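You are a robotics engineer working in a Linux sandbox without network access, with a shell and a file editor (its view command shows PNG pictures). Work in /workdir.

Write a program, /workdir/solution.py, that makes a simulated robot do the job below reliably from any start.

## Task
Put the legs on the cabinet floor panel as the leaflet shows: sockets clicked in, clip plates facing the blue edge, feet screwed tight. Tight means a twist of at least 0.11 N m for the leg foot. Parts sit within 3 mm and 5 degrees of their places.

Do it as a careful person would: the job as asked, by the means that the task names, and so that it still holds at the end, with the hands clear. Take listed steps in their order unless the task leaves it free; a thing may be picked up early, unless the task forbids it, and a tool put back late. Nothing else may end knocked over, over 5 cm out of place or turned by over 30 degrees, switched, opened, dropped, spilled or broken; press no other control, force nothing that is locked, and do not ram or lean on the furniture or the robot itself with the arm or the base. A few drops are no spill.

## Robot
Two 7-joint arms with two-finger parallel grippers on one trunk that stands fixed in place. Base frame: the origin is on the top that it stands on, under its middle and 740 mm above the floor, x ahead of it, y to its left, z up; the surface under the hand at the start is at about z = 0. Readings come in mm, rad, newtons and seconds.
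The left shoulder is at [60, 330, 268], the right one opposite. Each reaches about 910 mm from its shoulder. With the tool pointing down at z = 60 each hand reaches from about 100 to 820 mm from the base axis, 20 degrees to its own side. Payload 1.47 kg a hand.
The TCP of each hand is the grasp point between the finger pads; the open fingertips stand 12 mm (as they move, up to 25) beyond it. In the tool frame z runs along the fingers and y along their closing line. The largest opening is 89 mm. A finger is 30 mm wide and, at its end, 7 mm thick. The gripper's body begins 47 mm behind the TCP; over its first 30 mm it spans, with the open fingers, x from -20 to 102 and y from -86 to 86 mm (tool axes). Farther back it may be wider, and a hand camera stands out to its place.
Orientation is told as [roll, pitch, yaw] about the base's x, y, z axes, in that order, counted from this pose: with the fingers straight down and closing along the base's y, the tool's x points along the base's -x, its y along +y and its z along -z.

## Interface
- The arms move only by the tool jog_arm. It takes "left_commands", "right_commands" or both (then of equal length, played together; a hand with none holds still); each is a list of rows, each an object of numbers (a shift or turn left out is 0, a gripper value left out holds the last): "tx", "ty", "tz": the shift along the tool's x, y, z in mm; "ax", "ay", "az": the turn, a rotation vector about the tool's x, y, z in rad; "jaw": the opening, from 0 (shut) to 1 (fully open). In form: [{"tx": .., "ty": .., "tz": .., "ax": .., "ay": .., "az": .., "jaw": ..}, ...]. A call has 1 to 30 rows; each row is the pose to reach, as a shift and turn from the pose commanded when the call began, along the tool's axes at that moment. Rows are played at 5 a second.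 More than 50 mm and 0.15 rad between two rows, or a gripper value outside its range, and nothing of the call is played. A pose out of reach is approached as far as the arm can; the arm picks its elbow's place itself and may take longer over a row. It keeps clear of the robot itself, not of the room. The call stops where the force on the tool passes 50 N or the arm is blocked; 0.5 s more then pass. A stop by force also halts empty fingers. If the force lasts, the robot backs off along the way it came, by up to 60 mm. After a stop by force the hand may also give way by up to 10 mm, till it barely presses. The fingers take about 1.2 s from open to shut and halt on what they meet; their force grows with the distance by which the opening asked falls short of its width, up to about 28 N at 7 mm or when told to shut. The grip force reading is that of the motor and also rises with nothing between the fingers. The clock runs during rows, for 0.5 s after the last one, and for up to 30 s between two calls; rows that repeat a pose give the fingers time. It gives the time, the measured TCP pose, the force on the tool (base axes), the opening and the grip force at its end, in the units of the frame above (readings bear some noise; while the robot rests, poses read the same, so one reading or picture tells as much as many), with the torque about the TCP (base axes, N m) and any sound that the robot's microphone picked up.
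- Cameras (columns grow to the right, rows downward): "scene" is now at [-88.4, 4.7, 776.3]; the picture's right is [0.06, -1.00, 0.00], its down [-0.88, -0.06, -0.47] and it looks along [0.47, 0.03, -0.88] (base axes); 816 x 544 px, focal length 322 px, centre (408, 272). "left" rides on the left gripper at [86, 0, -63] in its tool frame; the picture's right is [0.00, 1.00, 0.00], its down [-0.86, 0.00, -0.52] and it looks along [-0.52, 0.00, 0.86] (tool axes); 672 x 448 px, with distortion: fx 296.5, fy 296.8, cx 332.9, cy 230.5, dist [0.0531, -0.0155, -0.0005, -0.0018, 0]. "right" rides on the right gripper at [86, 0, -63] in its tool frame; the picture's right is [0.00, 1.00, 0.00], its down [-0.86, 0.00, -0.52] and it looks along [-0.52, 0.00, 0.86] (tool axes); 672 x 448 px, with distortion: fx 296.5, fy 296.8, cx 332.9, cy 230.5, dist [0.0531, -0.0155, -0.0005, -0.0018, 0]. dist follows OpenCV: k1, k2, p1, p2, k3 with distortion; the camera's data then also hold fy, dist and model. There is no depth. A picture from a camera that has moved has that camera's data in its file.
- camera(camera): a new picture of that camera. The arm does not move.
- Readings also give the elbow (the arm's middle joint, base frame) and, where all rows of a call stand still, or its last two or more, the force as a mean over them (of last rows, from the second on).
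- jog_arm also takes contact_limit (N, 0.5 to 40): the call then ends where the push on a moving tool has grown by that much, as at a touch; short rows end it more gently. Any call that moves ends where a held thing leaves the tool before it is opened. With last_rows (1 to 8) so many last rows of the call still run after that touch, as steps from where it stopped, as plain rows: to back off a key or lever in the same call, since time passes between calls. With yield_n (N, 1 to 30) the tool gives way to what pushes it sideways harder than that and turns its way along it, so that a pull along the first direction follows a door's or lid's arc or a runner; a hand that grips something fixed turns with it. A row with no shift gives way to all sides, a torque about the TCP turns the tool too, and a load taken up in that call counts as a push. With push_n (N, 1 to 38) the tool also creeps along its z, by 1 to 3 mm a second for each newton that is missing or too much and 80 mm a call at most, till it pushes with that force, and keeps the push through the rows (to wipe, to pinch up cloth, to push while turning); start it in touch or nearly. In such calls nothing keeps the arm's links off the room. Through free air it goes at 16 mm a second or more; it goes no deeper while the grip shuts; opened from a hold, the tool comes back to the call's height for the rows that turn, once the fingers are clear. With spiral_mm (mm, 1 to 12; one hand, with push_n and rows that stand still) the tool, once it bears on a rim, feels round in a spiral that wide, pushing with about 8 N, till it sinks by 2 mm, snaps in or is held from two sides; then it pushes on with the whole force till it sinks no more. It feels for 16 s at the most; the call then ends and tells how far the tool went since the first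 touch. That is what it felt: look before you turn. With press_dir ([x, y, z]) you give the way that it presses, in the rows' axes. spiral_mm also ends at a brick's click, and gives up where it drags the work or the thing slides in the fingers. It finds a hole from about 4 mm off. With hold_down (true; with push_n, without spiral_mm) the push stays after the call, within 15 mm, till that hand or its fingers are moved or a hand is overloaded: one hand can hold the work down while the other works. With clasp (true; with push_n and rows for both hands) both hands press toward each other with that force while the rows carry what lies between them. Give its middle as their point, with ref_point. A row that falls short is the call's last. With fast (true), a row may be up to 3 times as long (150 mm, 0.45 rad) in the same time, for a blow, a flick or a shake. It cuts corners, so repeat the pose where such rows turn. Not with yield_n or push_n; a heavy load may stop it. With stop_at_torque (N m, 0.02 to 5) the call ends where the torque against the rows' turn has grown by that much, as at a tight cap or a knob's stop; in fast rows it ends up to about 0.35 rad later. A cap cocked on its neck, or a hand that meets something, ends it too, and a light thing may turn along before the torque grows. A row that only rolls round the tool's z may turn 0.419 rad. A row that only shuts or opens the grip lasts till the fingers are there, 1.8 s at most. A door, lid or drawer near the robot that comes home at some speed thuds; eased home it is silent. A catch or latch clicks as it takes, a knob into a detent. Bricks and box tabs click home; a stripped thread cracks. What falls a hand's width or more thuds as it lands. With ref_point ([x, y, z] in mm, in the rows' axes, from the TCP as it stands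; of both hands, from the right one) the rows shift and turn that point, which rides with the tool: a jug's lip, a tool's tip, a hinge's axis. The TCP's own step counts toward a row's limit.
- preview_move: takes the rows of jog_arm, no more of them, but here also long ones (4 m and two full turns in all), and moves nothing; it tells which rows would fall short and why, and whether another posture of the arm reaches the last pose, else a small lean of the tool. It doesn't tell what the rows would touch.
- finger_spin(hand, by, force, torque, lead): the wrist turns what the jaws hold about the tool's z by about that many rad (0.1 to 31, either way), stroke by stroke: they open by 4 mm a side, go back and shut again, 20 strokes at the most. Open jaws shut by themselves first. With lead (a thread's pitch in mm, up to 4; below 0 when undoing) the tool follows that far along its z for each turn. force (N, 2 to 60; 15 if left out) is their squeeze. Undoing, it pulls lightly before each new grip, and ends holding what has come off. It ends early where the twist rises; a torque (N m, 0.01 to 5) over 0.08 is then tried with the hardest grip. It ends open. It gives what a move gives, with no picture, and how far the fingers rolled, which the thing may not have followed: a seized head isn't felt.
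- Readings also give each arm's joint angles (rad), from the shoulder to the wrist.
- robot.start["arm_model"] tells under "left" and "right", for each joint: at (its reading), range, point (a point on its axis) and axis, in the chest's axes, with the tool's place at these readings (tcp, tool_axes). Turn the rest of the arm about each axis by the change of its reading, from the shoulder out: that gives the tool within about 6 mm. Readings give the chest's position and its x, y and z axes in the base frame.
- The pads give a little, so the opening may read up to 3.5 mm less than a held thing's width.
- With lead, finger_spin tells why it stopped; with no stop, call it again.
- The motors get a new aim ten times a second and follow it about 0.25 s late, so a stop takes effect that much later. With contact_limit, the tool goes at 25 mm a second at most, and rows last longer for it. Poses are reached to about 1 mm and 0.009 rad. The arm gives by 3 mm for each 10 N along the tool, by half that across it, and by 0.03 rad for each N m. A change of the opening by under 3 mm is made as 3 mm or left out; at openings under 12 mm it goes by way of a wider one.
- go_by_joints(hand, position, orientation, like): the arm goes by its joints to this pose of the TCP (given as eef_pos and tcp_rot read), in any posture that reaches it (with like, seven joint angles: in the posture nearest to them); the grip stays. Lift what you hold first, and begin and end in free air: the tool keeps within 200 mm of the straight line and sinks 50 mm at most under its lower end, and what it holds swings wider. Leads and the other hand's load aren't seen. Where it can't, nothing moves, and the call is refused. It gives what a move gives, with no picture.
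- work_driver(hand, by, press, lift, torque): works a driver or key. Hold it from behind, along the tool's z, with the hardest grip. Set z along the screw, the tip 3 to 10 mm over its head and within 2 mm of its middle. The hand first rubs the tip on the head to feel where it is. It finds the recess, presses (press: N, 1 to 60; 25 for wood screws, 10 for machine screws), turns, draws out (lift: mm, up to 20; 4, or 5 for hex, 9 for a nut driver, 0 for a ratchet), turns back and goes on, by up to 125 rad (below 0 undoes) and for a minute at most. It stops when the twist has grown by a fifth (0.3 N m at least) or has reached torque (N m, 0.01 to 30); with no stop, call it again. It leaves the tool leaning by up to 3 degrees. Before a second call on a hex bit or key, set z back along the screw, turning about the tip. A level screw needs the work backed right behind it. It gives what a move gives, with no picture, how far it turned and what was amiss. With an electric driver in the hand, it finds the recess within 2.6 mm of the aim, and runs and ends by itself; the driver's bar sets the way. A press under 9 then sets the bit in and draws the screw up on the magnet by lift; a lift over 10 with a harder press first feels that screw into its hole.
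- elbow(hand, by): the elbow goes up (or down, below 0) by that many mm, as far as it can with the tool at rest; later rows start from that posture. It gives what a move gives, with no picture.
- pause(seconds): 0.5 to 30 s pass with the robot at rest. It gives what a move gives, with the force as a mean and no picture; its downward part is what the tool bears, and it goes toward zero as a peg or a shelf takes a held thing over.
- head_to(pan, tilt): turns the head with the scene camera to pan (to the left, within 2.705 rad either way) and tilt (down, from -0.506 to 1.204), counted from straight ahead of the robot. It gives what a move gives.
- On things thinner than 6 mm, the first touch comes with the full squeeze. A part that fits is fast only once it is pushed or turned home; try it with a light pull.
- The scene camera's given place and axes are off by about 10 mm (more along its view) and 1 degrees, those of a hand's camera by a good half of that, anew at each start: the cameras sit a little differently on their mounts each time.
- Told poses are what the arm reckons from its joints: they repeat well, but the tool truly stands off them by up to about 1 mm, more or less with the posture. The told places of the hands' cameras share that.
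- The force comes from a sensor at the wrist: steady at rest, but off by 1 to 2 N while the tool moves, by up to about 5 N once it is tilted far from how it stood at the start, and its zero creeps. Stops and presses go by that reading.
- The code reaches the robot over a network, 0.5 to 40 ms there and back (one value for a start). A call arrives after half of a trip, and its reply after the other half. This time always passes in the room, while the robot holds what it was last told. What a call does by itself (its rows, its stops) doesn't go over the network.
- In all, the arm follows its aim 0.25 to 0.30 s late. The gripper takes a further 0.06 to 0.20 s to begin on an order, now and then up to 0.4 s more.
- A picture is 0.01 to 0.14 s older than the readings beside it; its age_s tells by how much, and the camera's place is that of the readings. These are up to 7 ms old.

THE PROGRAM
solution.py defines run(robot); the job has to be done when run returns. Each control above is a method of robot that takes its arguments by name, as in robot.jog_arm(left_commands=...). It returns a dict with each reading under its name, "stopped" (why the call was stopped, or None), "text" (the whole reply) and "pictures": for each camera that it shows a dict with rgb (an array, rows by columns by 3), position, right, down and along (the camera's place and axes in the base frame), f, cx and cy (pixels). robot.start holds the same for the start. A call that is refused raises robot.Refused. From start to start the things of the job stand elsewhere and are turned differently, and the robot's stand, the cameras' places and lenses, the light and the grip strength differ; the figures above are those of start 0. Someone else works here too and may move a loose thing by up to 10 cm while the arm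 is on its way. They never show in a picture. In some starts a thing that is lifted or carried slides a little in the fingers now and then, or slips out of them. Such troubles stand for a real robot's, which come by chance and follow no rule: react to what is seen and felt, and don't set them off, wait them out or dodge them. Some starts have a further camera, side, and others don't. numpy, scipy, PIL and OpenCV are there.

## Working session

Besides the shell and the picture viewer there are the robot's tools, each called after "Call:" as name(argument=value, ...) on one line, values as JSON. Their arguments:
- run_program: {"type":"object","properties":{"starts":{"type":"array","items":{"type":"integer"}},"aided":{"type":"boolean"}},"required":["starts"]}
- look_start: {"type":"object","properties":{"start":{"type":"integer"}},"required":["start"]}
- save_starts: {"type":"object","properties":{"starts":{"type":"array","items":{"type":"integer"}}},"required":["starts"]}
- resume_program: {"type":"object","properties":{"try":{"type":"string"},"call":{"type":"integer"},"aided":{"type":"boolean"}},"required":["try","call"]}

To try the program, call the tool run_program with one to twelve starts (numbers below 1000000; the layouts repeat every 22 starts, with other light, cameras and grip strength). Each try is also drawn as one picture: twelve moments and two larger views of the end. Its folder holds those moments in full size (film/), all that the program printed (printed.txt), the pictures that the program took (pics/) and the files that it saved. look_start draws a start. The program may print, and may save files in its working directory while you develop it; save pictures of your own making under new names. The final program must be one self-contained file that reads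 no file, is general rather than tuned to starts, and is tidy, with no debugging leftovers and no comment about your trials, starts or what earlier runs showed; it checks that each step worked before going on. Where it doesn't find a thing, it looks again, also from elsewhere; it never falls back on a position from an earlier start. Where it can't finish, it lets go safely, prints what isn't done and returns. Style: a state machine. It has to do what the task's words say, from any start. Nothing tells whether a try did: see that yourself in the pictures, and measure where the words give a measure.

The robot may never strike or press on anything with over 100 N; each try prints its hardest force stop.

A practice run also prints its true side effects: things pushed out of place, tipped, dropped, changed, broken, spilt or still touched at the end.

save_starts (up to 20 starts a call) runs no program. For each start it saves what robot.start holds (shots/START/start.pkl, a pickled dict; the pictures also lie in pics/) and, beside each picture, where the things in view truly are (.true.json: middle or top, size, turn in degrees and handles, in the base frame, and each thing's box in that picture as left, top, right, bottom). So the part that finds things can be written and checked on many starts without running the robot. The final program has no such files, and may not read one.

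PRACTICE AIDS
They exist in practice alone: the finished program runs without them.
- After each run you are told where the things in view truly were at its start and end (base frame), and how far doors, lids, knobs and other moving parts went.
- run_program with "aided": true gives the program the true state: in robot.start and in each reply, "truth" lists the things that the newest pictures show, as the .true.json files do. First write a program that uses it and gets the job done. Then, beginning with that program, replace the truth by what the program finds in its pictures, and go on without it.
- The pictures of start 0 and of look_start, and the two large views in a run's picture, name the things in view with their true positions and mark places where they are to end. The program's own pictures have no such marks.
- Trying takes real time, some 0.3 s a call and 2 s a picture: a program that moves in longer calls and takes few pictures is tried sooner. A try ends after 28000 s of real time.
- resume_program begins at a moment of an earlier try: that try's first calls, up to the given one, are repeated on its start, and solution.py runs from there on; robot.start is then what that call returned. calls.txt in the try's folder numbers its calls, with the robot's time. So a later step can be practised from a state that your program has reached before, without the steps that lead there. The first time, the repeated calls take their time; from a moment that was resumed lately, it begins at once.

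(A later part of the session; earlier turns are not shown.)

```bash
cd /workdir && cat src/i_plan.py src/j_job.py; cat dev/debug.py build.sh dev/mk.sh
```

```text
# --------------------------------------------------------------------------- grips and places

HOVER = 100.0         # how far behind its grip the hand first looks at a part
HOVER_AT_PLACE = 75.0
PALM = 45.0           # how far a thing may reach up between the fingers, behind the TCP
LEANS = np.array([0, 20, -20, 30, -30, 40, -40]) * DEG


@dataclass
class Grip:
    """A way of gripping a part; the pose is the tool's, in the part's frame."""
    pose: np.ndarray
    width: float
    lean: float
    opening: float = 0.0
    room: float = 0.0


def backed(pose, distance):
    return pose @ frame((0, 0, -distance))


def grip_from_above(kind, closing, lean=0.0, middle=0.0, width=None):
    """The two grips that close along this heading, around a point that far from the part's axis."""
    width = width or kind.width
    tips = max(kind.tips, (17.5 if kind is SOCKET else 3.5) + 15 * abs(np.sin(lean)))
    place = rot_z(closing) @ (middle, 0, tips)
    return [Grip(backed(frame(place, tool_axes(closing + side, lean)), finger_reach(width)), width, lean)
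            for side in (QUARTER, -QUARTER)]


def grips_across(kind, leans):
    """Grips across an upright part, with which it can be set into its place."""
    closings = QUARTER + np.arange(-16, 17, 8) * DEG if kind is CLIP else np.arange(0, 180, 10) * DEG
    return [grip for closing in closings for lean in leans for grip in grip_from_above(kind, closing, lean)]


def any_grips(kind):
    """All grips on an upright part; a clip can also be taken lengthwise, or by its wall with one finger inside."""
    ways = grips_across(kind, LEANS)
    if kind is CLIP:
        ways += [grip for lean in LEANS for grip in grip_from_above(kind, 0, lean, 7, 56)]
        walls = [(0, 24, 22)] + [(side * angle * DEG, 18.6, 11) for side in (1, -1) for angle in (70, 80, 90)]
        ways += [grip for closing, middle, width in walls for grip in grip_from_above(kind, closing, 0, middle, width)]
    return ways


def awkwardness(arm, pose):
    """A cost for the turn of the camera toward the arm's own shoulder."""
    return 1.5 * abs(wrap(yaw_of(pose) - heading(pose[:3, 3] - SHOULDER[arm.hand])))


def lift_way(pose):
    raised = shifted(pose, UP * 25)
    return line(pose, raised, 13) + line(raised, backed(raised, HOVER - 25), 25)


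def grip_is_free(arm, part, grip):
    pose = part.pose @ grip.pose
    load = Part(part.kind, inverse(grip.pose))
    return (arm.gaps([pose] + line(pose, backed(pose, HOVER), 20), grip.opening, [part]).min() > 1.5
            and arm.gaps(lift_way(pose)[1:], grip.width, [part], load).min() > 1.5)


def best_grip(arm, part, ways, suits=lambda grip: True):
    """Of these grips, the one with the most room around it that the arm can make and that suits, or None."""
    if flat_distance(part.middle(), SHOULDER[arm.hand]) > 850:
        return None
    options = []
    for width in {grip.width for grip in ways}:
        alike = [grip for grip in ways if grip.width == width]
        for slack in (14, 7):
            gaps = arm.hand_gaps([part.pose @ grip.pose for grip in alike], width + slack, [part])
            options += [replace(grip, opening=width + slack, room=min(gap, 10) + slack / 2)
                        for grip, gap in zip(alike, gaps) if gap > 1.5]
    options.sort(key=lambda grip: awkwardness(arm, part.pose @ grip.pose) + 8 * abs(grip.lean) - grip.room
                 + 3 * (grip.width != part.kind.width))
    return next((grip for grip in options if posture(arm.hand, part.pose @ grip.pose) is not None
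                 and grip_is_free(arm, part, grip) and suits(grip)), None)


def seat_pose(room, kind, hole):
    """Where a part belongs; a leg lies square with its socket and a clip's plate faces the blue edge."""
    if kind is LEG:
        return shifted(room.fitted(SOCKET, hole).pose, UP * (LEG.seat - SOCKET.seat))
    return room.hole(hole) @ frame(UP * kind.seat, rot_z(np.pi))


def best_turn(arm, load, hole):
    """The turn about its axis with which the arm can best set the load into its place, or None."""
    kind, room = load.kind, arm.room
    options = []
    for angle in {CLIP: [0.0], FOOT: np.arange(12) * 30 * DEG}.get(kind, np.arange(4) * QUARTER):
        home = seat_pose(room, kind, hole) @ frame(axes=rot_z(angle)) @ inverse(load.pose)
        way = line(shifted(home, UP * (kind.rim - kind.seat + HOVER_AT_PLACE)), home, 30)
        gap = arm.gaps(way, kind.width + 12, room.stack(hole)).min()
        if gap > 3:
            off_panel = flat_distance(apply(home, (86, 0, 0)), room.panel[:3, 3])
            options.append((awkwardness(arm, home) + off_panel / 15 - min(gap, 25), angle))
    return min(options)[1] if options else None


def servers(arms, kind, hole):
    """The arms that can set a part into this place, each with its lean; upright hands if there are any."""
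    for lean in (0, 30 * DEG, 40 * DEG, 20 * DEG):
        loads = [Part(kind, inverse(grip.pose)) for closing in np.array([90, 74, 106] if kind is CLIP else [0, 30, 60]) * DEG
                 for grip in grip_from_above(kind, closing, lean)]
        able = [(arm, lean) for arm in arms if any(best_turn(arm, load, hole) is not None for load in loads)]
        if able:
            return able
    return []


def direct_way(openings, parts):
    """The first way of taking one of the parts straight to a place: arm, part, grip and hole; or None."""
    for hole, arm, lean in openings:
        for part in parts:
            grip = best_grip(arm, part, grips_across(part.kind, [lean]),
                             lambda grip: best_turn(arm, Part(part.kind, inverse(grip.pose)), hole) is not None)
            if grip:
                return arm, part, grip, hole
    return None


def best_rest(arm, load, openings):
    """A free pose on the panel where the arm can put its load down, if possible to be taken on from there; or None."""
    room, free = arm.room, []
    for place in sorted(block((0, -40, 35, -85), (0, -45, 45, -80, 80), (PANEL_TOP,)), key=np.linalg.norm):
        rests = [room.panel @ frame(place, rot_z(angle)) for angle in np.arange(0, 360, 15) * DEG]
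        if any(part.gaps(rests[0][None, :3, 3] + UP * 10)[0] < 50 for part in room.parts):
            continue
        for rest in sorted(rests, key=lambda rest: awkwardness(arm, rest @ inverse(load.pose))):
            home = rest @ inverse(load.pose)
            if arm.gaps([home] + lift_way(home), arm.width + 16).min() > 2:
                free.append(rest)
                if len(free) < 60 and direct_way(openings, [Part(load.kind, rest)]):
                    return rest
                if load.kind is not CLIP:
                    break
    return free[0] if free else None


# ------------------------------------------------------------------------------------- the job

SURVEY_HEADINGS = np.array([35, -5, -45, -80]) * DEG
STROKE_STEP = 7.5 * DEG
THREAD_LEAD = 3 / (2 * np.pi)   # per rad
TIGHTENING, TIGHT = 0.3, 0.2    # N m: the twist at which a stroke ends, and the least that counts as tight
MOST_SETBACKS = 25
MOST_RELAYS = 24


def upright(pose):
    """The pose with its tilt taken out."""
    return frame(pose[:3, 3], rot_z(yaw_of(pose)))


class Job:
    """The state machine: each state does its step and returns the next state."""

    def __init__(self, robot):
        readings = dict(robot.start)
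        self.arms = [Arm(robot, hand, readings) for hand in HANDS]
        self.room = self.arm = self.part = self.grip = self.hole = self.turn = self.target = None
        self.setbacks = self.searches = self.relays = 0

    def run(self):
        state = self.survey
        while state:
            try:
                state = state()
            except Setback as setback:
                print("Setback:", setback)
                self.setbacks += 1
                state = self.recover if self.room and self.setbacks <= MOST_SETBACKS else None
        self.report()

    # What is left to do

    def open_steps(self):
        if self.room is None:
            return [(kind, hole) for kind in KINDS for hole in range(kind.count)]
        return [(kind, hole) for kind in KINDS for hole in range(kind.count) if not self.room.fitted(kind, hole)]

    def report(self):
        steps = self.open_steps()
        print("Not done: " + ", ".join(f"{kind.name} {hole + 1}" for kind, hole in steps) if steps else "All parts are fitted.")

    # Shared moves

    def park(self, arm):
        if np.linalg.norm(arm.pose()[:3, 3] - parking(arm.hand)[:3, 3]) > 20:
            arm.grip(FULL_OPENING)
            arm.travel(shifted(parking(arm.hand), -UP * 30))
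            arm.fly(parking(arm.hand))

    def hidden(self, view, arm, but=None):
        mask = self.room.hidden(view, but)
        if arm.load:
            mask |= view.cover([apply(view.tool, piece) for piece in arm.load.pieces()], 5)
        return mask

    def look_around(self, arm):
        view = arm.look()
        return view, self.room.take_in(view, self.hidden(view, arm))

    def measure_load(self, view, first=False):
        """Find how the part lies in the fingers now."""
        load, tool = self.arm.load, view.tool
        kind, pose = load.kind, tool @ load.pose
        pivot = frame(apply(tool, (0, 0, 14)), tool[:3, :3])
        twist = {LEG: 0.3 if first else 0.03, CLIP: 0.05}.get(kind, 0)
        starts = [pose @ frame(axes=rot_z(angle * DEG)) for angle in ((0, 22, 45, 67) if kind is LEG and first else (0,))]
        fit = max((fit_part(view, kind, start, pivot, (0.5, 0.2, 0.4, 0, 0.004, twist), view.fingers, (6, 4, 2.5))
                   for start in starts), key=lambda part: part.score)
        slid = fit_part(view, kind, fit.pose, pivot, (3, 0.3, 4, 0, 0.08, twist), view.fingers, (24, 16, 8, 4, 2.5))
        if slid.score > fit.score + 0.15:
            fit = slid
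        if kind is SOCKET:
            fit.pose = square_yaw(view, fit.pose, view.fingers)
        load.pose, load.score = inverse(tool) @ fit.pose, fit.score
        return fit, slid

    def measure_fitted(self, view, panel, part):
        """Fit a fitted part in a view in which the panel appears at the given pose."""
        pose = panel @ inverse(self.room.panel) @ part.pose
        twist = 0.1 if part.kind is CLIP else 0
        fit = fit_part(view, part.kind, pose, pose, (0.4, 0.4, 2, 0.01, 0.01, twist), self.hidden(view, self.arm, part))
        if part.kind is SOCKET:
            fit.pose = square_yaw(view, fit.pose, self.hidden(view, self.arm, part))
        return fit

    # States

    def survey(self):
        """Find the panel, calibrate the cameras on it and list the parts."""
        for arm in self.arms:
            arm.move(shifted(arm.pose(), UP * max(0, 350 - arm.pose()[2, 3])))
            arm.fly(parking(arm.hand))
        high, low = [], []
        for arm in self.arms:
            for outward in SURVEY_HEADINGS:
                arm.fly(lookout(arm.hand, outward))
                high.append(arm.look())
            arm.fly(parking(arm.hand))
            low.append(arm.look())
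        panel, contrast = search_panel(high)
        panel, agreement = calibrate(high, panel)
        if contrast < 0.3 or agreement < 0.6:
            raise Setback("the panel was not found")
        panel = face_blue_edge(high, panel)
        self.room = Room(panel, find_leaflet(high + low, panel), find_table(high + low, panel))
        for view in high + low:
            self.room.take_in(view, self.room.hidden(view))
        for arm in self.arms:
            arm.room = self.room
        self.views = high + low
        return self.calibrate_closely

    def calibrate_closely(self):
        """Look at the panel from near by and from all sides, for an exact calibration."""
        for arm in self.arms:
            for angle, back in ((0, 40), (QUARTER, 60), (-QUARTER, 60), (0.75 * np.pi, 20), (-0.75 * np.pi, 20)):
                pose = self.room.panel @ frame(axes=rot_z(angle)) @ frame((-back, 0, 200), tool_axes(0))
                if arm.gaps([pose], FULL_OPENING)[0] > WAY_MARGIN and arm.route(pose):
                    arm.travel(pose)
                    self.views.append(arm.look())
            self.park(arm)
        self.room.panel, _ = calibrate(self.views, self.room.panel)
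        return self.choose

    def choose(self):
        """Settle on the next part, the hand that takes it and the place where it goes."""
        steps = self.open_steps()
        if not steps:
            return self.finish
        kind = steps[0][0]
        parts = sorted(self.room.loose(kind), key=lambda part: (part.pose[2, 3] < 10, -part.score))
        able = {hole: servers(self.arms, kind, hole) for other, hole in steps if other is kind}
        self.openings = [(hole, arm, lean) for hole in able for arm, lean in able[hole]]
        self.openings.sort(key=lambda option: (len(able[option[0]]), option[1] is not self.arm,
                                               flat_distance(self.room.hole(option[0])[:3, 3], SHOULDER[option[1].hand])))
        way = direct_way(self.openings, parts)
        if way:
            return self.begin(*way)
        for part in parts[::-1] if self.openings and self.relays < MOST_RELAYS else []:
            for arm in sorted(self.arms, key=lambda arm: flat_distance(part.middle(), SHOULDER[arm.hand])):
                grip = best_grip(arm, part, any_grips(kind))
                if grip:
                    self.relays += 1
                    return self.begin(arm, part, grip, None)
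        return self.search

    def begin(self, arm, part, grip, hole):
        if self.arm and self.arm is not arm:
            self.park(self.arm)
        self.arm, self.part, self.grip, self.hole = arm, part, grip, hole
        return self.pick

    def search(self):
        """Look over the whole table again, each time from somewhere else."""
        self.searches += 1
        if self.searches > 6:
            return self.finish
        for arm in self.arms:
            self.park(arm)
        for arm in self.arms:
            for outward in SURVEY_HEADINGS + (self.searches % 3 - 1) * 15 * DEG:
                arm.fly(lookout(arm.hand, outward, 330 + 60 * (self.searches % 2)))
                self.look_around(arm)
            arm.fly(parking(arm.hand))
            self.look_around(arm)
        return self.choose

    def pick(self):
        """Look at the part from above and once more just before the fingers pass it, then lift it."""
        arm, part, grip = self.arm, self.part, self.grip
        arm.grip(grip.opening)
        arm.travel(backed(part.pose @ grip.pose, HOVER))
        clear = (part.kind.height + 10 - apply(grip.pose, (0, 0, finger_reach(grip.opening)))[2]) / np.cos(grip.lean) + 15 * abs(np.tan(grip.lean))
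        for distance in (clear, 0):
            expected = part.pose
            view, _ = self.look_around(arm)
            fit = fit_standing(view, part.kind, expected, self.hidden(view, arm))
            if part in self.room.parts and fit.score < 0.3 and flat_distance(part.pose[:3, 3], expected[:3, 3]) < 8:
                self.room.parts.remove(part)
            if fit.score >= 0.3:
                part.pose = fit.pose if part.kind is CLIP else frame(fit.pose[:3, 3], expected[:3, :3])
            if fit.score < 0.3 or part not in self.room.parts or not grip_is_free(arm, part, grip):
                arm.move(backed(expected @ grip.pose, HOVER))
                return self.choose
            if distance:
                arm.move(backed(part.pose @ grip.pose, distance))
        pose = part.pose @ grip.pose
        arm.settle(backed(pose, clear))
        if arm.feel(pose, 4, 6):
            raise Setback(f"the fingers met something on their way to the {part.kind.name}")
        arm.grip(0)
        if not arm.holds(grip.width):
            raise Setback(f"the fingers did not close on the {part.kind.name}")
        held = inverse(arm.pose()) @ part.pose
        held[1, 3] = inverse(grip.pose)[1, 3]
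        self.room.parts.remove(part)
        arm.load, arm.width = Part(part.kind, held), arm.opening()
        arm.go(lift_way(pose))
        self.measure_load(arm.look(), first=True)
        return self.put_down if self.hole is None else self.aim

    def put_down(self):
        """Stand the part on the panel, where either hand can take it from straight above."""
        arm = self.arm
        rest = best_rest(arm, arm.load, self.openings)
        if rest is None:
            raise Setback("there is no free spot on the panel")
        arm.travel(lift_way(rest @ inverse(arm.load.pose))[-1])
        self.measure_load(arm.look())
        kind, home = arm.load.kind, rest @ inverse(arm.load.pose)
        arm.go(lift_way(home)[::-1][:-1])
        arm.feel(shifted(home, UP * 6), 4, 4)
        arm.feel(shifted(home, -UP * 6), 1, 2.5)
        self.room.parts.append(Part(kind, rest, seen_from=1000))
        arm.release()
        arm.move(backed(arm.pose(), HOVER))
        return self.choose

    def aim(self):
        """Carry the part over its place and measure both in one picture."""
        arm, room, kind = self.arm, self.room, self.arm.load.kind
        angle = best_turn(arm, arm.load, self.hole)
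        if angle is None or tilt_of(arm.pose() @ arm.load.pose) > 8 * DEG:
            return self.put_down
        seat = seat_pose(room, kind, self.hole) @ frame(axes=rot_z(angle))
        arm.travel(shifted(seat, UP * (kind.rim - kind.seat + HOVER_AT_PLACE)) @ inverse(arm.load.pose))
        view = arm.look()
        self.measure_load(view)
        panel = refit_panel(view, room.panel, seat[:3, 3] * (1, 1, 0) + UP * PANEL_TOP, self.hidden(view, arm))
        target = panel @ inverse(room.panel) @ seat
        if kind is not SOCKET:
            base = self.measure_fitted(view, panel, room.fitted(SOCKET if kind is LEG else LEG, self.hole))
            target[:2, 3] = base.pose[:2, 3]
            if kind is LEG:
                target[:3, :3] = rot_z(wrap(yaw_of(base.pose) - yaw_of(target), QUARTER)) @ target[:3, :3]
        if kind is not CLIP:
            target[:3, :3] = rot_z(yaw_of(arm.pose() @ arm.load.pose) + wrap(yaw_of(target) - yaw_of(arm.pose() @ arm.load.pose), QUARTER))
        self.target = target
        return self.insert

    def insert(self):
        """Lower the part by feel; where it meets the rim, the torque tells which way to go."""
        arm, kind = self.arm, self.arm.load.kind
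        home = self.target @ inverse(arm.load.pose)
        rim = shifted(home, UP * (kind.rim - kind.seat))
        lowest = max(home[2, 3] - 2, LEG.seat + LEG.height - PALM) if kind is CLIP else home[2, 3] - 2
        if kind is CLIP:
            arm.settle(shifted(rim, UP * 32))
            arm.feel(shifted(rim, UP * 5), 3, 3)
        offset = np.zeros(3)
        for attempt in range(8):
            arm.settle(shifted(rim, offset + UP * 4))
            self.zero, torque = arm.read("contact_force"), arm.read("ft_torque")
            limit = {LEG: 8, CLIP: 2.5}.get(kind, 4)
            if not arm.feel(shifted(rim, offset - UP * 7), 1, limit):
                arm.feel(shifted(rim, offset + UP * (lowest - rim[2, 3])), 3 if kind is CLIP else 1.2, limit)
            if arm.pose()[2, 3] < rim[2, 3] - 5.5:
                return {SOCKET: self.click, FOOT: self.screw}.get(kind, self.let_go)
            arm.follow([shifted(arm.pose(), -UP * 2.5)] * 3)
            if arm.pose()[2, 3] < rim[2, 3] - 5.5:
                return {SOCKET: self.click, FOOT: self.screw}.get(kind, self.let_go)
            lever = arm.pose()[:3, :3] @ arm.load.pose[:3, 3]
            torque = 1000 * (arm.read("ft_torque") - torque) - np.cross(lever, arm.read("contact_force") - self.zero)
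            contact = np.cross(UP, torque)
            offset += unit(contact) * (0.9 if kind in (CLIP, FOOT) else -0.9)
            arm.move(shifted(arm.pose(), UP * 7))
        raise Setback(f"the {kind.name} did not go in")

    def click(self):
        """Push the socket home."""
        arm = self.arm
        for push in (30, 38):
            if "snap" in str(arm.play([{"tz": 0}] * 8, push_n=push, press_dir=(-arm.pose()[2, :3]).tolist()).get("heard")):
                break
        else:
            print("no snap")
        return self.let_go

    def screw(self):
        """Turn the foot down its thread, stroke by stroke, till it is tight."""
        arm, start = self.arm, self.arm.pose()
        axis, opening = (start @ arm.load.pose)[:3, 3], arm.width + 12

        def turned(angle, depth):
            return frame(axis - UP * depth, rot_z(angle)) @ frame(-axis) @ start

        def limit(sign):
            angle = 0
            while abs(angle) < 150 * DEG and arm.gaps([turned(angle + sign * STROKE_STEP, depth) for depth in (0, 10)], opening,
                                                      self.room.stack(self.hole)).min() > 4:
                angle += sign * STROKE_STEP
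            return angle

        first, last = limit(1), limit(-1)
        last = max(last, first - 180 * DEG) if first < 120 * DEG else max(last, -60 * DEG)
        arm.load, angle, depth = None, 0.0, 0.0
        while depth < 20:
            slack = arm.read("ft_torque")[2]
            angles = np.arange(angle, last - 0.01, -STROKE_STEP)
            stopped = arm.follow([turned(a, depth + (angle - a) * THREAD_LEAD) for a in angles], stop_at_torque=TIGHTENING)
            twist = arm.read("ft_torque")[2] - slack
            depth = start[2, 3] - arm.pose()[2, 3]
            arm.grip(opening)
            if stopped:
                break
            arm.go([turned(a, depth) for a in np.arange(last, first + 0.01, STROKE_STEP)])
            arm.settle(turned(first, depth))
            arm.grip(0)
            angle = first
        if not stopped or twist < TIGHT:
            raise Setback("the foot did not get tight")
        self.room.parts.append(Part(FOOT, seat_pose(self.room, FOOT, self.hole), hole=self.hole))
        return self.check

    def let_go(self):
        arm, kind = self.arm, self.arm.load.kind
        arm.unload(self.zero)
        pose = seat_pose(self.room, kind, self.hole)
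        self.room.parts.append(Part(kind, pose, hole=self.hole))
        arm.release(8)
        return self.check

    def check(self):
        """Back away and see that the part sits in its place."""
        arm, room = self.arm, self.room
        part = room.parts[-1]
        arm.move(shifted(arm.pose(), UP * 30))
        arm.move(shifted(arm.pose(), UP * 60))
        view = arm.look()
        panel = refit_panel(view, room.panel, part.pose[:3, 3] * (1, 1, 0) + UP * PANEL_TOP, self.hidden(view, arm))
        fit = self.measure_fitted(view, panel, part)
        self.checked = inverse(panel @ inverse(room.panel) @ part.pose) @ fit.pose, fit.score
        if part.kind is SOCKET:
            part.pose = frame(part.pose[:3, 3], rot_z(yaw_of(fit.pose)))
        return self.choose

    def recover(self):
        for arm in self.arms:
            if arm.load and arm.opening() > arm.width - 7:
                arm.move(shifted(arm.pose(), UP * 60))
                self.arm = arm
                return self.put_down
            arm.load = None
        if self.arm:
            self.arm.grip(max(self.arm.opening(), 66))
            self.arm.move(backed(self.arm.pose(), 60))
            self.look_around(self.arm)
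        return self.choose

    def finish(self):
        for arm in self.arms:
            self.park(arm)


def run(robot):
    Job(robot).run()


# ---- dev only
import pickle, time, traceback
LOG = []
TRUTH = {}
def _r(a, n=1): return np.round(np.asarray(a, float), n).tolist()
def _p(pose): return f"{_r(pose[:3,3])} {_r(turn_vector(pose[:3,:3])/DEG)}"
def _held(pose): 
    R = pose[:3,:3]; return f"{_r(pose[:3,3],2)} ax{_r(R[:2,2]/DEG)} yaw{np.arctan2(R[1,0],R[0,0])/DEG:.1f}"
_print = print
_file = open('debug.txt', 'w')
def dbg(*a): _print(*a, file=_file, flush=True)
def print(*a): _print(*a); dbg('PRINT', *a)
def _wrap(cls, name, after=None, before=None):
    f = getattr(cls, name)
    def g(self, *a, **k):
        if before: before(self, *a, **k)
        r = f(self, *a, **k)
        if after: after(self, r, *a, **k)
        return r
    g.__name__ = name
    setattr(cls, name, g)
_n = [0]
def _call(self, r, control, **k):
    _n[0] += 1
    opts = {a: b for a, b in k.items() if not a.endswith('commands') and a not in ('hand', 'position', 'orientation', 'like')}
    rows = k.get(self.hand + '_commands')
    dbg(f"   {_n[0]} t{r['t']:.0f} {self.hand[0]} {control[:4]} {len(rows) if rows else ''} {opts or ''} {_r(self.read('eef_pos'))} {_r(self.read('tcp_rot')/DEG)} F{_r(self.read('contact_force'))} T{_r(self.read('ft_torque'),2)} op{self.opening()} q{_r(self.read('joint angles'),1)}", (r['stopped'] or '')[:90], r.get('heard') or '')
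_wrap(Arm, 'call', _call)
def _look(self, v):
    _n[0] += 1
    LOG.append(dict(n=_n[0], hand=self.hand, tool=v.tool, opening=v.opening, mount=self.eye.mount.copy(), gain=self.eye.gain.copy(), state=CUR[0],
                    load=self.load and (self.load.kind.name, self.load.pose.copy()), panel=self.room and self.room.panel,
                    parts=self.room and [(p.kind.name, p.pose.copy(), p.hole, p.score) for p in self.room.parts], standing=self.room and self.room.standing, rim=self.room and self.room.rim))
    dbg(f"   {_n[0]} look")
_wrap(Arm, 'look', _look)
CUR = ['']
def _state(name):
    def before(self):
        CUR[0] = name
        dbg(f"== {name} cpu{time.process_time():.0f}", *( (self.arm.hand, self.part.kind.name, _r(self.part.pose[:3,3]), 'hole', self.hole, f'lean {self.grip.lean/DEG:.0f} room {self.grip.room:.0f} op {self.grip.opening}') if name == 'pick' else ()))
        if name == 'choose': dbg('  loose', [(p.kind.name[0], *_r(p.pose[:2,3], 0), round(float(p.score), 1)) for p in self.room.loose()])
    _wrap(Job, name, before=before)
for _s in [n for n in vars(Job) if n in 'survey calibrate_closely choose search pick put_down aim insert click screw let_go check recover finish inspect trim_clip'.split()]: _state(_s)
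_fp = fit_part
def fit_part(view, kind, pose, pivot, spread, hidden, *a):
    r = _fp(view, kind, pose, pivot, spread, hidden, *a)
    if spread[2]: dbg(f"  fit {kind.name} s{r.score:.2f} sp{spread[0]} in tool {_held(inverse(view.tool) @ r.pose)} moved {_p(inverse(pose) @ r.pose)}")
    return r
_rp = refit_panel
def refit_panel(view, panel, near, hidden):
    r = _rp(view, panel, near, hidden); dbg('  panel', _r(apply(r @ inverse(panel), near) - near, 2), round(wrap(yaw_of(r) - yaw_of(panel)) / DEG, 2)); return r
_run = run
def run(robot):
    try: _run(robot)
    except Exception: print(traceback.format_exc())
    finally: pickle.dump(LOG, open('views.pkl', 'wb'))
#!/bin/sh
cd /workdir; cat src/*.py > solution.py; [ "$1" = final ] || cat dev/debug.py >> solution.py; python3 -m py_compile solution.py && wc -l solution.py
#!/bin/sh
cd /workdir; cat src/*.py dev/debug.py dev/$1 > solution.py; python3 -m py_compile solution.py
```

```bash
cd /workdir && ls runs | tail -8; ls runs/023* ; for d in runs/023*/; do echo $d; ls $d | head -20; done | head -60
```

```text
018_start65
019_start11
020_start11
021_start11
022_start11
023_start0
023_start1
023_start4
runs/023_start0:
calls.txt
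debug.txt
film
film.png
pics
printed.txt
solution.py
views.pkl

runs/023_start1:
calls.txt
debug.txt
film
film.png
pics
printed.txt
solution.py
views.pkl

runs/023_start4:
calls.txt
debug.txt
film
film.png
pics
printed.txt
solution.py
views.pkl
runs/023_start0/
calls.txt
debug.txt
film
film.png
pics
printed.txt
solution.py
views.pkl
runs/023_start1/
calls.txt
debug.txt
film
film.png
pics
printed.txt
solution.py
views.pkl
runs/023_start4/
calls.txt
debug.txt
film
film.png
pics
printed.txt
solution.py
views.pkl
```

```bash
cd /workdir && grep -n "^==\|PRINT" runs/023_start1/debug.txt | cut -c1-150 | head -150
```

```text
1:== survey cpu0
26:== calibrate_closely cpu7
55:== choose cpu9
57:== pick cpu9 right socket [172.7, 160.7, 0.0] hole 1 lean 0 room 17 op 60
73:== aim cpu11
79:== insert cpu11
85:== click cpu11
87:== let_go cpu11
90:== check cpu11
96:== choose cpu11
98:== pick cpu11 right socket [378.7, -519.9, 0.0] hole 3 lean 0 room 17 op 60
113:== aim cpu12
120:== insert cpu12
138:== click cpu12
141:== let_go cpu12
143:PRINT Setback: the right arm did not arrive: it fell short
144:== recover cpu12
146:== put_down cpu12
156:== choose cpu12
158:== pick cpu12 right socket [359.5, -30.0, 19.0] hole 3 lean 0 room 17 op 60
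173:== aim cpu13
179:== insert cpu13
189:== click cpu13
191:== let_go cpu13
195:== check cpu13
201:== choose cpu13
203:== pick cpu13 right socket [305.9, -348.5, 0.0] hole 0 lean 0 room 17 op 60
218:== aim cpu13
224:== insert cpu13
234:== click cpu13
236:== let_go cpu13
240:== check cpu13
246:== choose cpu13
252:== pick cpu14 left socket [409.8, 453.4, 0.0] hole 2 lean 0 room 17 op 60
265:== aim cpu14
271:== insert cpu14
283:== click cpu14
285:== let_go cpu14
289:== check cpu14
295:== choose cpu14
297:== pick cpu15 left leg [663.4, 283.5, 0.0] hole 0 lean 0 room 17 op 52
315:== aim cpu15
323:== insert cpu15
329:== let_go cpu15
331:== check cpu15
337:== choose cpu16
339:== pick cpu16 left leg [193.4, -201.0, 0.0] hole 2 lean 0 room 17 op 52
357:== aim cpu17
364:== insert cpu18
370:== let_go cpu18
374:== check cpu18
380:== choose cpu18
382:== pick cpu18 left leg [434.2, 341.4, 0.0] hole 1 lean 0 room 17 op 52
401:== aim cpu18
409:== insert cpu19
458:PRINT Setback: the leg did not go in
459:== recover cpu19
461:== put_down cpu19
472:== choose cpu19
474:== pick cpu19 left leg [359.5, -30.0, 19.0] hole 1 lean 0 room 17 op 52
492:== aim cpu20
500:== insert cpu20
505:== let_go cpu20
507:== check cpu20
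513:== choose cpu20
519:== pick cpu20 right leg [595.0, -389.7, 0.0] hole 3 lean 0 room 17 op 52
537:== aim cpu21
544:== insert cpu21
550:== let_go cpu21
552:== check cpu21
558:== choose cpu21
560:== pick cpu21 right clip [350.4, 220.9, 0.0] hole 1 lean 0 room 12 op 62
575:== aim cpu21
582:== insert cpu21
592:== let_go cpu21
594:== check cpu21
600:== choose cpu22
602:== pick cpu22 right clip [204.1, -328.0, 0.0] hole None lean 20 room 17 op 62
619:== put_down cpu22
630:== choose cpu22
632:== pick cpu22 right clip [359.5, -30.0, 19.0] hole 0 lean 0 room 17 op 62
646:== aim cpu23
654:== insert cpu23
669:== let_go cpu23
671:== check cpu23
677:== choose cpu23
679:== pick cpu24 right foot [469.4, -404.2, 0.0] hole 1 lean 0 room 17 op 67
688:== choose cpu24
693:== pick cpu25 left foot [558.9, 228.7, 0.0] hole 0 lean 0 room 17 op 67
700:== choose cpu25
702:== pick cpu25 left foot [294.1, 417.2, 0.0] hole 0 lean 0 room 17 op 67
717:== aim cpu26
724:== insert cpu26
730:== screw cpu26
778:== check cpu26
784:== choose cpu27
789:== pick cpu27 right foot [113.2, -460.9, 0.0] hole None lean 20 room 17 op 67
804:== put_down cpu28
815:== choose cpu28
817:== pick cpu28 right foot [359.5, -30.0, 19.0] hole 1 lean 0 room 17 op 67
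831:== aim cpu29
838:== insert cpu29
844:== screw cpu29
892:== check cpu29
898:== choose cpu29
900:== search cpu29
924:== choose cpu33
926:== pick cpu33 right foot [469.3, -404.5, 0.0] hole 3 lean 0 room 17 op 67
933:== choose cpu33
938:== pick cpu34 left foot [559.0, 228.2, 0.0] hole 2 lean 0 room 17 op 67
952:== aim cpu34
960:== insert cpu34
966:== screw cpu34
989:PRINT Setback: the foot did not get tight
990:== recover cpu34
994:== choose cpu34
996:== search cpu35
1020:== choose cpu38
1022:== pick cpu38 left foot [503.3, 144.8, 19.0] hole 2 lean 0 room 17 op 67
1027:== choose cpu39
1032:== pick cpu39 right foot [469.2, -404.1, 0.0] hole 3 lean 0 room 17 op 67
1039:== choose cpu39
1041:== search cpu39
1065:== choose cpu43
1067:== pick cpu44 right foot [490.6, 135.3, 19.0] hole 3 lean 0 room 15 op 67
1074:== choose cpu44
1076:== pick cpu44 right foot [469.7, -404.1, 0.0] hole 3 lean 0 room 17 op 67
1086:== choose cpu45
1088:== search cpu45
1112:== choose cpu49
1114:== pick cpu49 right foot [469.5, -404.0, 0.0] hole 3 lean 0 room 17 op 67
1121:== choose cpu50
1123:== search cpu52
1147:== choose cpu56
1149:== pick cpu56 right foot [469.4, -404.3, 0.0] hole 3 lean 0 room 17 op 67
1156:== choose cpu57
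1158:== search cpu59
1182:== choose cpu63
1184:== pick cpu63 right foot [469.7, -404.1, 0.0] hole 3 lean 0 room 17 op 67
1191:== choose cpu64
1193:== search cpu65
1194:== finish cpu65
1198:PRINT Not done: foot 3, foot 4
```

```bash
cd /workdir && grep -n "^==\|PRINT" runs/023_start4/debug.txt | cut -c1-150 | head -50
```

```text
1:== survey cpu0
26:== calibrate_closely cpu6
55:== choose cpu8
57:== pick cpu8 right socket [118.8, -8.4, 0.0] hole 1 lean 0 room 14 op 60
73:== aim cpu9
79:== insert cpu9
126:PRINT Setback: the socket did not go in
127:== recover cpu9
129:== put_down cpu9
139:== choose cpu9
141:== pick cpu9 right socket [359.5, -29.9, 19.0] hole 1 lean 0 room 17 op 60
154:== aim cpu10
160:== insert cpu10
172:== click cpu10
174:== let_go cpu10
178:== check cpu10
184:== choose cpu10
186:== pick cpu10 right socket [360.9, -373.9, 0.0] hole 3 lean 0 room 17 op 60
201:== aim cpu11
208:== insert cpu11
217:== click cpu11
219:== let_go cpu11
224:== check cpu11
230:== choose cpu11
232:== pick cpu11 right socket [250.6, 214.6, 0.0] hole 0 lean 0 room 17 op 60
247:== aim cpu11
254:== insert cpu11
266:== click cpu11
269:== let_go cpu11
271:PRINT Setback: the right arm did not arrive: it fell short
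272:== recover cpu11
274:== put_down cpu11
284:== choose cpu12
286:== pick cpu12 right socket [359.5, -29.9, 19.0] hole 0 lean 0 room 17 op 60
301:== aim cpu12
307:== insert cpu12
318:== click cpu12
320:== let_go cpu12
324:== check cpu12
330:== choose cpu12
332:== pick cpu12 right socket [434.4, -263.7, 0.0] hole 2 lean 0 room 17 op 60
348:== aim cpu13
355:== insert cpu13
359:== click cpu13
362:== let_go cpu13
364:PRINT Setback: the right arm did not arrive: it fell short
365:== recover cpu13
367:PRINT Setback: the right arm did not arrive: it fell short
368:== recover cpu13
370:== put_down cpu13
```

```bash
cd /workdir && sed -n 113,147p runs/023_start1/debug.txt | cut -c1-260; echo; sed -n 348,372p runs/023_start4/debug.txt | cut -c1-260
```

```text
== aim cpu12
   91 t153 r jog_ 18  [457.9, -317.4, 138.8] [0.1, -0.2, -105.8] F[0.0, 0.2, -0.7] T[-0.02, 0.0, 0.0] op45.5 q[-0.2, -0.1, 0.3, 2.4, 0.0, 0.8, -1.3]  
   92 t156 r jog_ 12  [444.0, -169.9, 136.5] [-0.3, -0.2, -38.4] F[-0.1, 0.1, -0.8] T[-0.02, -0.01, 0.0] op45.5 q[0.0, -0.0, 0.4, 2.4, 0.0, 0.8, -2.1]  
   93 look
  fit socket s0.97 sp0.5 in tool [-0.89, -0.27, 42.66] ax[-0.1, -0.1] yaw-38.5 moved [-0.4, 0.3, -0.2] [-0.0, -0.0, -0.0]
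  fit socket s0.97 sp3 in tool [-0.97, -0.26, 42.77] ax[-0.2, -0.1] yaw-38.5 moved [-0.1, 0.0, -0.1] [-0.0, -0.1, -0.0]
  panel [-0.66, 0.49, 1.32] -0.03
== insert cpu12
   94 t158 r jog_ 5  [442.6, -168.0, 66.5] [0.0, 0.0, -37.9] F[0.1, 0.1, -0.5] T[-0.02, 0.03, 0.0] op45.5 q[0.0, 0.1, 0.4, 2.4, -0.1, 0.6, -2.0]  
   95 t158 r jog_ 2  [443.7, -169.5, 68.0] [0.1, 0.0, -38.0] F[0.2, -0.1, -0.8] T[0.02, 0.03, 0.0] op45.5 q[0.0, 0.1, 0.4, 2.4, -0.1, 0.6, -2.0]  
   96 t159 r jog_ 2  [443.7, -168.3, 66.3] [-0.4, -0.2, -38.5] F[0.0, 0.0, -0.7] T[0.0, 0.0, 0.0] op45.5 q[0.0, 0.1, 0.4, 2.4, -0.1, 0.6, -2.0]  
   97 t162 r jog_ 11 {'contact_limit': 4} [443.7, -167.8, 60.9] [-0.3, -0.2, -38.0] F[-0.2, 0.0, 0.4] T[-0.01, 0.04, 0.01] op45.5 q[0.0, 0.1, 0.4, 2.4, -0.1, 0.6, -2.0] stopped in row 10 (right hand): the force on the tool changed by as much as was asked; the 
   98 t163 r jog_ 3  [444.0, -167.7, 60.9] [-0.2, -0.2, -38.0] F[-1.6, -0.6, 4.6] T[0.03, 0.07, 0.03] op45.5 q[0.0, 0.1, 0.4, 2.4, -0.1, 0.6, -2.0]  
   99 t164 r jog_ 1  [443.1, -168.3, 65.0] [-0.3, -0.3, -38.0] F[0.1, -0.1, -0.8] T[0.02, 0.01, 0.0] op45.5 q[0.0, 0.1, 0.4, 2.4, -0.1, 0.6, -2.0]  
   100 t165 r jog_ 2  [443.9, -169.7, 67.2] [0.2, -0.1, -38.0] F[0.3, 0.1, -0.7] T[-0.01, 0.04, 0.0] op45.5 q[0.0, 0.1, 0.4, 2.4, -0.1, 0.6, -2.0]  
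   101 t166 r jog_ 2  [443.9, -169.6, 66.9] [-0.3, -0.3, -38.0] F[0.0, 0.4, -0.6] T[-0.06, 0.0, 0.0] op45.5 q[0.0, 0.1, 0.4, 2.4, -0.1, 0.6, -2.0]  
   102 t166 r jog_ 2  [442.7, -169.0, 66.8] [0.0, -0.1, -38.3] F[0.1, 0.3, -1.0] T[-0.05, 0.02, 0.0] op45.5 q[0.0, 0.1, 0.4, 2.4, -0.1, 0.6, -2.0]  
   103 t169 r jog_ 11 {'contact_limit': 4} [444.0, -169.8, 59.5] [0.0, -0.2, -38.3] F[0.4, -0.1, -0.2] T[-0.04, -0.04, 0.0] op45.5 q[0.0, 0.1, 0.4, 2.4, -0.1, 0.6, -2.0] stopped in row 11 (right hand): the force on the tool changed by as much as was asked; the
   104 t170 r jog_ 3  [444.0, -169.8, 59.5] [0.1, -0.2, -38.4] F[0.3, -1.4, 3.4] T[-0.01, -0.01, 0.0] op45.5 q[0.0, 0.1, 0.4, 2.4, -0.1, 0.6, -2.0]  
   105 t171 r jog_ 1  [442.8, -169.3, 63.9] [0.0, -0.1, -38.3] F[0.0, 0.3, -0.7] T[-0.05, 0.01, -0.01] op45.5 q[0.0, 0.1, 0.4, 2.4, -0.1, 0.6, -2.0]  
   106 t172 r jog_ 2  [444.0, -170.7, 66.8] [0.0, -0.1, -38.3] F[-0.2, 0.3, -0.8] T[-0.04, -0.02, 0.0] op45.5 q[0.0, 0.1, 0.4, 2.4, -0.1, 0.6, -2.0]  
   107 t173 r jog_ 2  [442.9, -170.4, 67.7] [-0.5, -0.3, -37.8] F[0.0, 0.3, -0.8] T[-0.05, 0.01, 0.0] op45.5 q[0.0, 0.1, 0.4, 2.4, -0.1, 0.6, -2.0]  
   108 t174 r jog_ 2  [443.1, -169.6, 66.4] [0.0, -0.1, -38.3] F[0.0, 0.3, -0.8] T[-0.05, 0.0, 0.0] op45.5 q[0.0, 0.1, 0.4, 2.4, -0.1, 0.6, -2.0]  
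   109 t176 r jog_ 11 {'contact_limit': 4} [444.4, -170.8, 57.0] [0.0, 0.1, -37.9] F[2.8, 0.1, -0.1] T[-0.05, -0.07, 0.0] op45.5 q[0.0, 0.1, 0.4, 2.4, -0.1, 0.6, -2.0]  
   110 t178 r jog_ 6 {'contact_limit': 4} [444.4, -170.3, 52.6] [0.0, -0.1, -38.0] F[1.3, 0.5, -1.3] T[0.0, -0.08, 0.0] op45.5 q[0.0, 0.2, 0.4, 2.4, -0.1, 0.6, -2.0] stopped in row 5 (right hand): the force on the tool changed by as much as was asked; the  
== click cpu12
   111 t180 r jog_ 8 {'push_n': 30, 'press_dir': [0.0019999986666669337, -0.0, 0.999998000000667]} [445.4, -170.0, 47.6] [0.0, -0.2, -37.8] F[-8.4, -4.0, 28.1] T[-0.11, 0.24, 0.04] op45.5 q[0.0, 0.2, 0.4, 2.4, -0.1, 0.5, -2.0]  
   112 t182 r jog_ 8 {'push_n': 38, 'press_dir': [0.0029999955000020247, 1.0842021724855044e-19, 0.9999955000033749]} [445.0, -170.3, 46.5] [-0.1, -0.2, -37.8] F[-12.1, -5.6, 37.1] T[-0.15, 0.38, 0.04] op45.5 q[0.0, 0.2, 0.4, 2.4, -0.1, 0.5, -2.0]  snap
== let_go cpu12
   113 t183 r jog_ 1  [445.0, -170.3, 46.6] [0.0, -0.2, -37.8] F[0.4, -0.1, 9.3] T[-0.13, 0.14, 0.05] op45.5 q[0.0, 0.2, 0.4, 2.4, -0.1, 0.5, -2.0]  
PRINT Setback: the right arm did not arrive: it fell short
== recover cpu12
   114 t184 r jog_ 2  [442.7, -169.8, 101.2] [-0.1, 0.0, -38.0] F[-0.2, 0.4, -0.5] T[-0.06, -0.04, 0.0] op45.5 q[0.0, 0.0, 0.4, 2.4, -0.0, 0.7, -2.1]  pop
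== put_down cpu12
   115 t188 r jog_ 18  [361.0, -29.6, 161.2] [0.2, -0.3, -127.9] F[-0.1, 0.4, -0.9] T[-0.06, -0.02, 0.01] op45.5 q[0.2, -0.1, 0.6, 2.3, 0.0, 0.9, -0.2]  

== aim cpu13
   264 t378 r jog_ 18  [424.4, -176.0, 325.1] [-0.1, -0.2, 160.9] F[0.4, 0.2, -0.9] T[-0.05, 0.05, 0.03] op45.2 q[0.1, -0.3, 0.3, 2.1, 0.1, 1.4, 0.7]  
   265 t381 r jog_ 13  [444.7, 108.0, 135.3] [-0.6, 0.5, 102.8] F[0.2, 0.3, -0.3] T[-0.06, 0.02, 0.02] op45.2 q[0.5, 0.5, 0.4, 1.7, -0.3, 1.0, 2.4]  
   266 look
  fit socket s0.67 sp0.5 in tool [-1.81, 0.14, 42.13] ax[0.2, -0.4] yaw12.7 moved [0.2, -0.1, -0.3] [0.0, -0.1, -0.0]
  fit socket s0.64 sp3 in tool [-1.71, 0.21, 47.8] ax[-6.9, -0.4] yaw12.8 moved [0.1, -0.0, -5.7] [1.6, -7.0, -0.0]
  panel [-0.43, -0.12, 0.41] 0.0
== insert cpu13
   267 t382 r jog_ 5  [444.5, 108.4, 65.5] [-0.5, 0.1, 102.3] F[0.1, 0.3, -0.5] T[-0.05, -0.01, 0.03] op45.2 q[0.5, 0.6, 0.4, 1.7, -0.3, 0.8, 2.4]  
   268 t385 r jog_ 11 {'contact_limit': 4} [444.1, 109.2, 55.4] [-0.6, -0.1, 102.3] F[0.7, 2.9, 0.6] T[0.06, 0.02, 0.02] op45.2 q[0.5, 0.6, 0.4, 1.7, -0.3, 0.8, 2.4]  
   269 t387 r jog_ 6 {'contact_limit': 4} [444.1, 109.2, 52.5] [-0.6, 0.2, 102.9] F[1.1, 3.6, -0.5] T[0.05, 0.0, 0.02] op45.2 q[0.5, 0.6, 0.4, 1.7, -0.3, 0.8, 2.4] stopped in row 4 (right hand): the force on the tool changed by as much as was asked; the  
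== click cpu13
   270 t389 r jog_ 8 {'push_n': 30, 'press_dir': [-0.0029999955000020243, 0.010999728669044119, 0.9999350008856611]} [445.0, 110.3, 50.8] [-0.4, 0.3, 102.9] F[-9.8, -9.2, 30.2] T[-0.26, 0.44, 0.01] op45.2 q[0.5, 0.6, 0.4, 1.7, -0.3, 0.8, 2.4]  
   271 t391 r jog_ 8 {'push_n': 38, 'press_dir': [-0.004999979166692706, 0.006999855334370263, 0.999963000432331]} [444.3, 110.4, 46.9] [-0.1, 0.0, 102.9] F[-12.0, -11.5, 36.8] T[-0.37, 0.61, -0.01] op45.2 q[0.5, 0.6, 0.4, 1.7, -0.3, 0.8, 2.4]  snap
== let_go cpu13
   272 t392 r jog_ 1  [444.2, 110.3, 46.9] [-0.1, 0.0, 102.9] F[-4.7, -1.6, 16.6] T[-0.2, 0.39, 0.01] op45.2 q[0.5, 0.6, 0.4, 1.7, -0.3, 0.8, 2.4]  
PRINT Setback: the right arm did not arrive: it fell short
== recover cpu13
   273 t393 r jog_ 3  [444.2, 108.2, 96.5] [-0.3, 0.3, 102.9] F[0.0, 0.6, -0.5] T[-0.09, -0.01, 0.01] op45.2 q[0.5, 0.6, 0.4, 1.7, -0.3, 0.9, 2.4]  pop
PRINT Setback: the right arm did not arrive: it fell short
== recover cpu13
   274 t394 r jog_ 2  [444.1, 108.1, 156.7] [-0.3, 0.3, 102.9] F[0.2, 0.3, -0.4] T[-0.06, 0.03, 0.02] op45.2 q[0.5, 0.5, 0.4, 1.7, -0.2, 1.1, 2.3]  
== put_down cpu13
   275 t398 r jog_ 18  [375.8, -9.3, 164.9] [0.1, 0.3, -155.5] F[0.3, 0.0, -0.5] T[-0.02, 0.04, 0.03] op45.2 q[0.2, 0.0, 0.6, 2.2, -0.0, 0.9, 0.4]  
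   276 t400 r jog_ 4  [361.8, -29.6, 160.8] [-0.5, 0.0, -137.6] F[0.3, 0.2, -0.7] T[-0.05, 0.04, 0.02] op45.2 q[0.2, -0.1, 0.6, 2.3, 0.1, 0.9, -0.0]  
```

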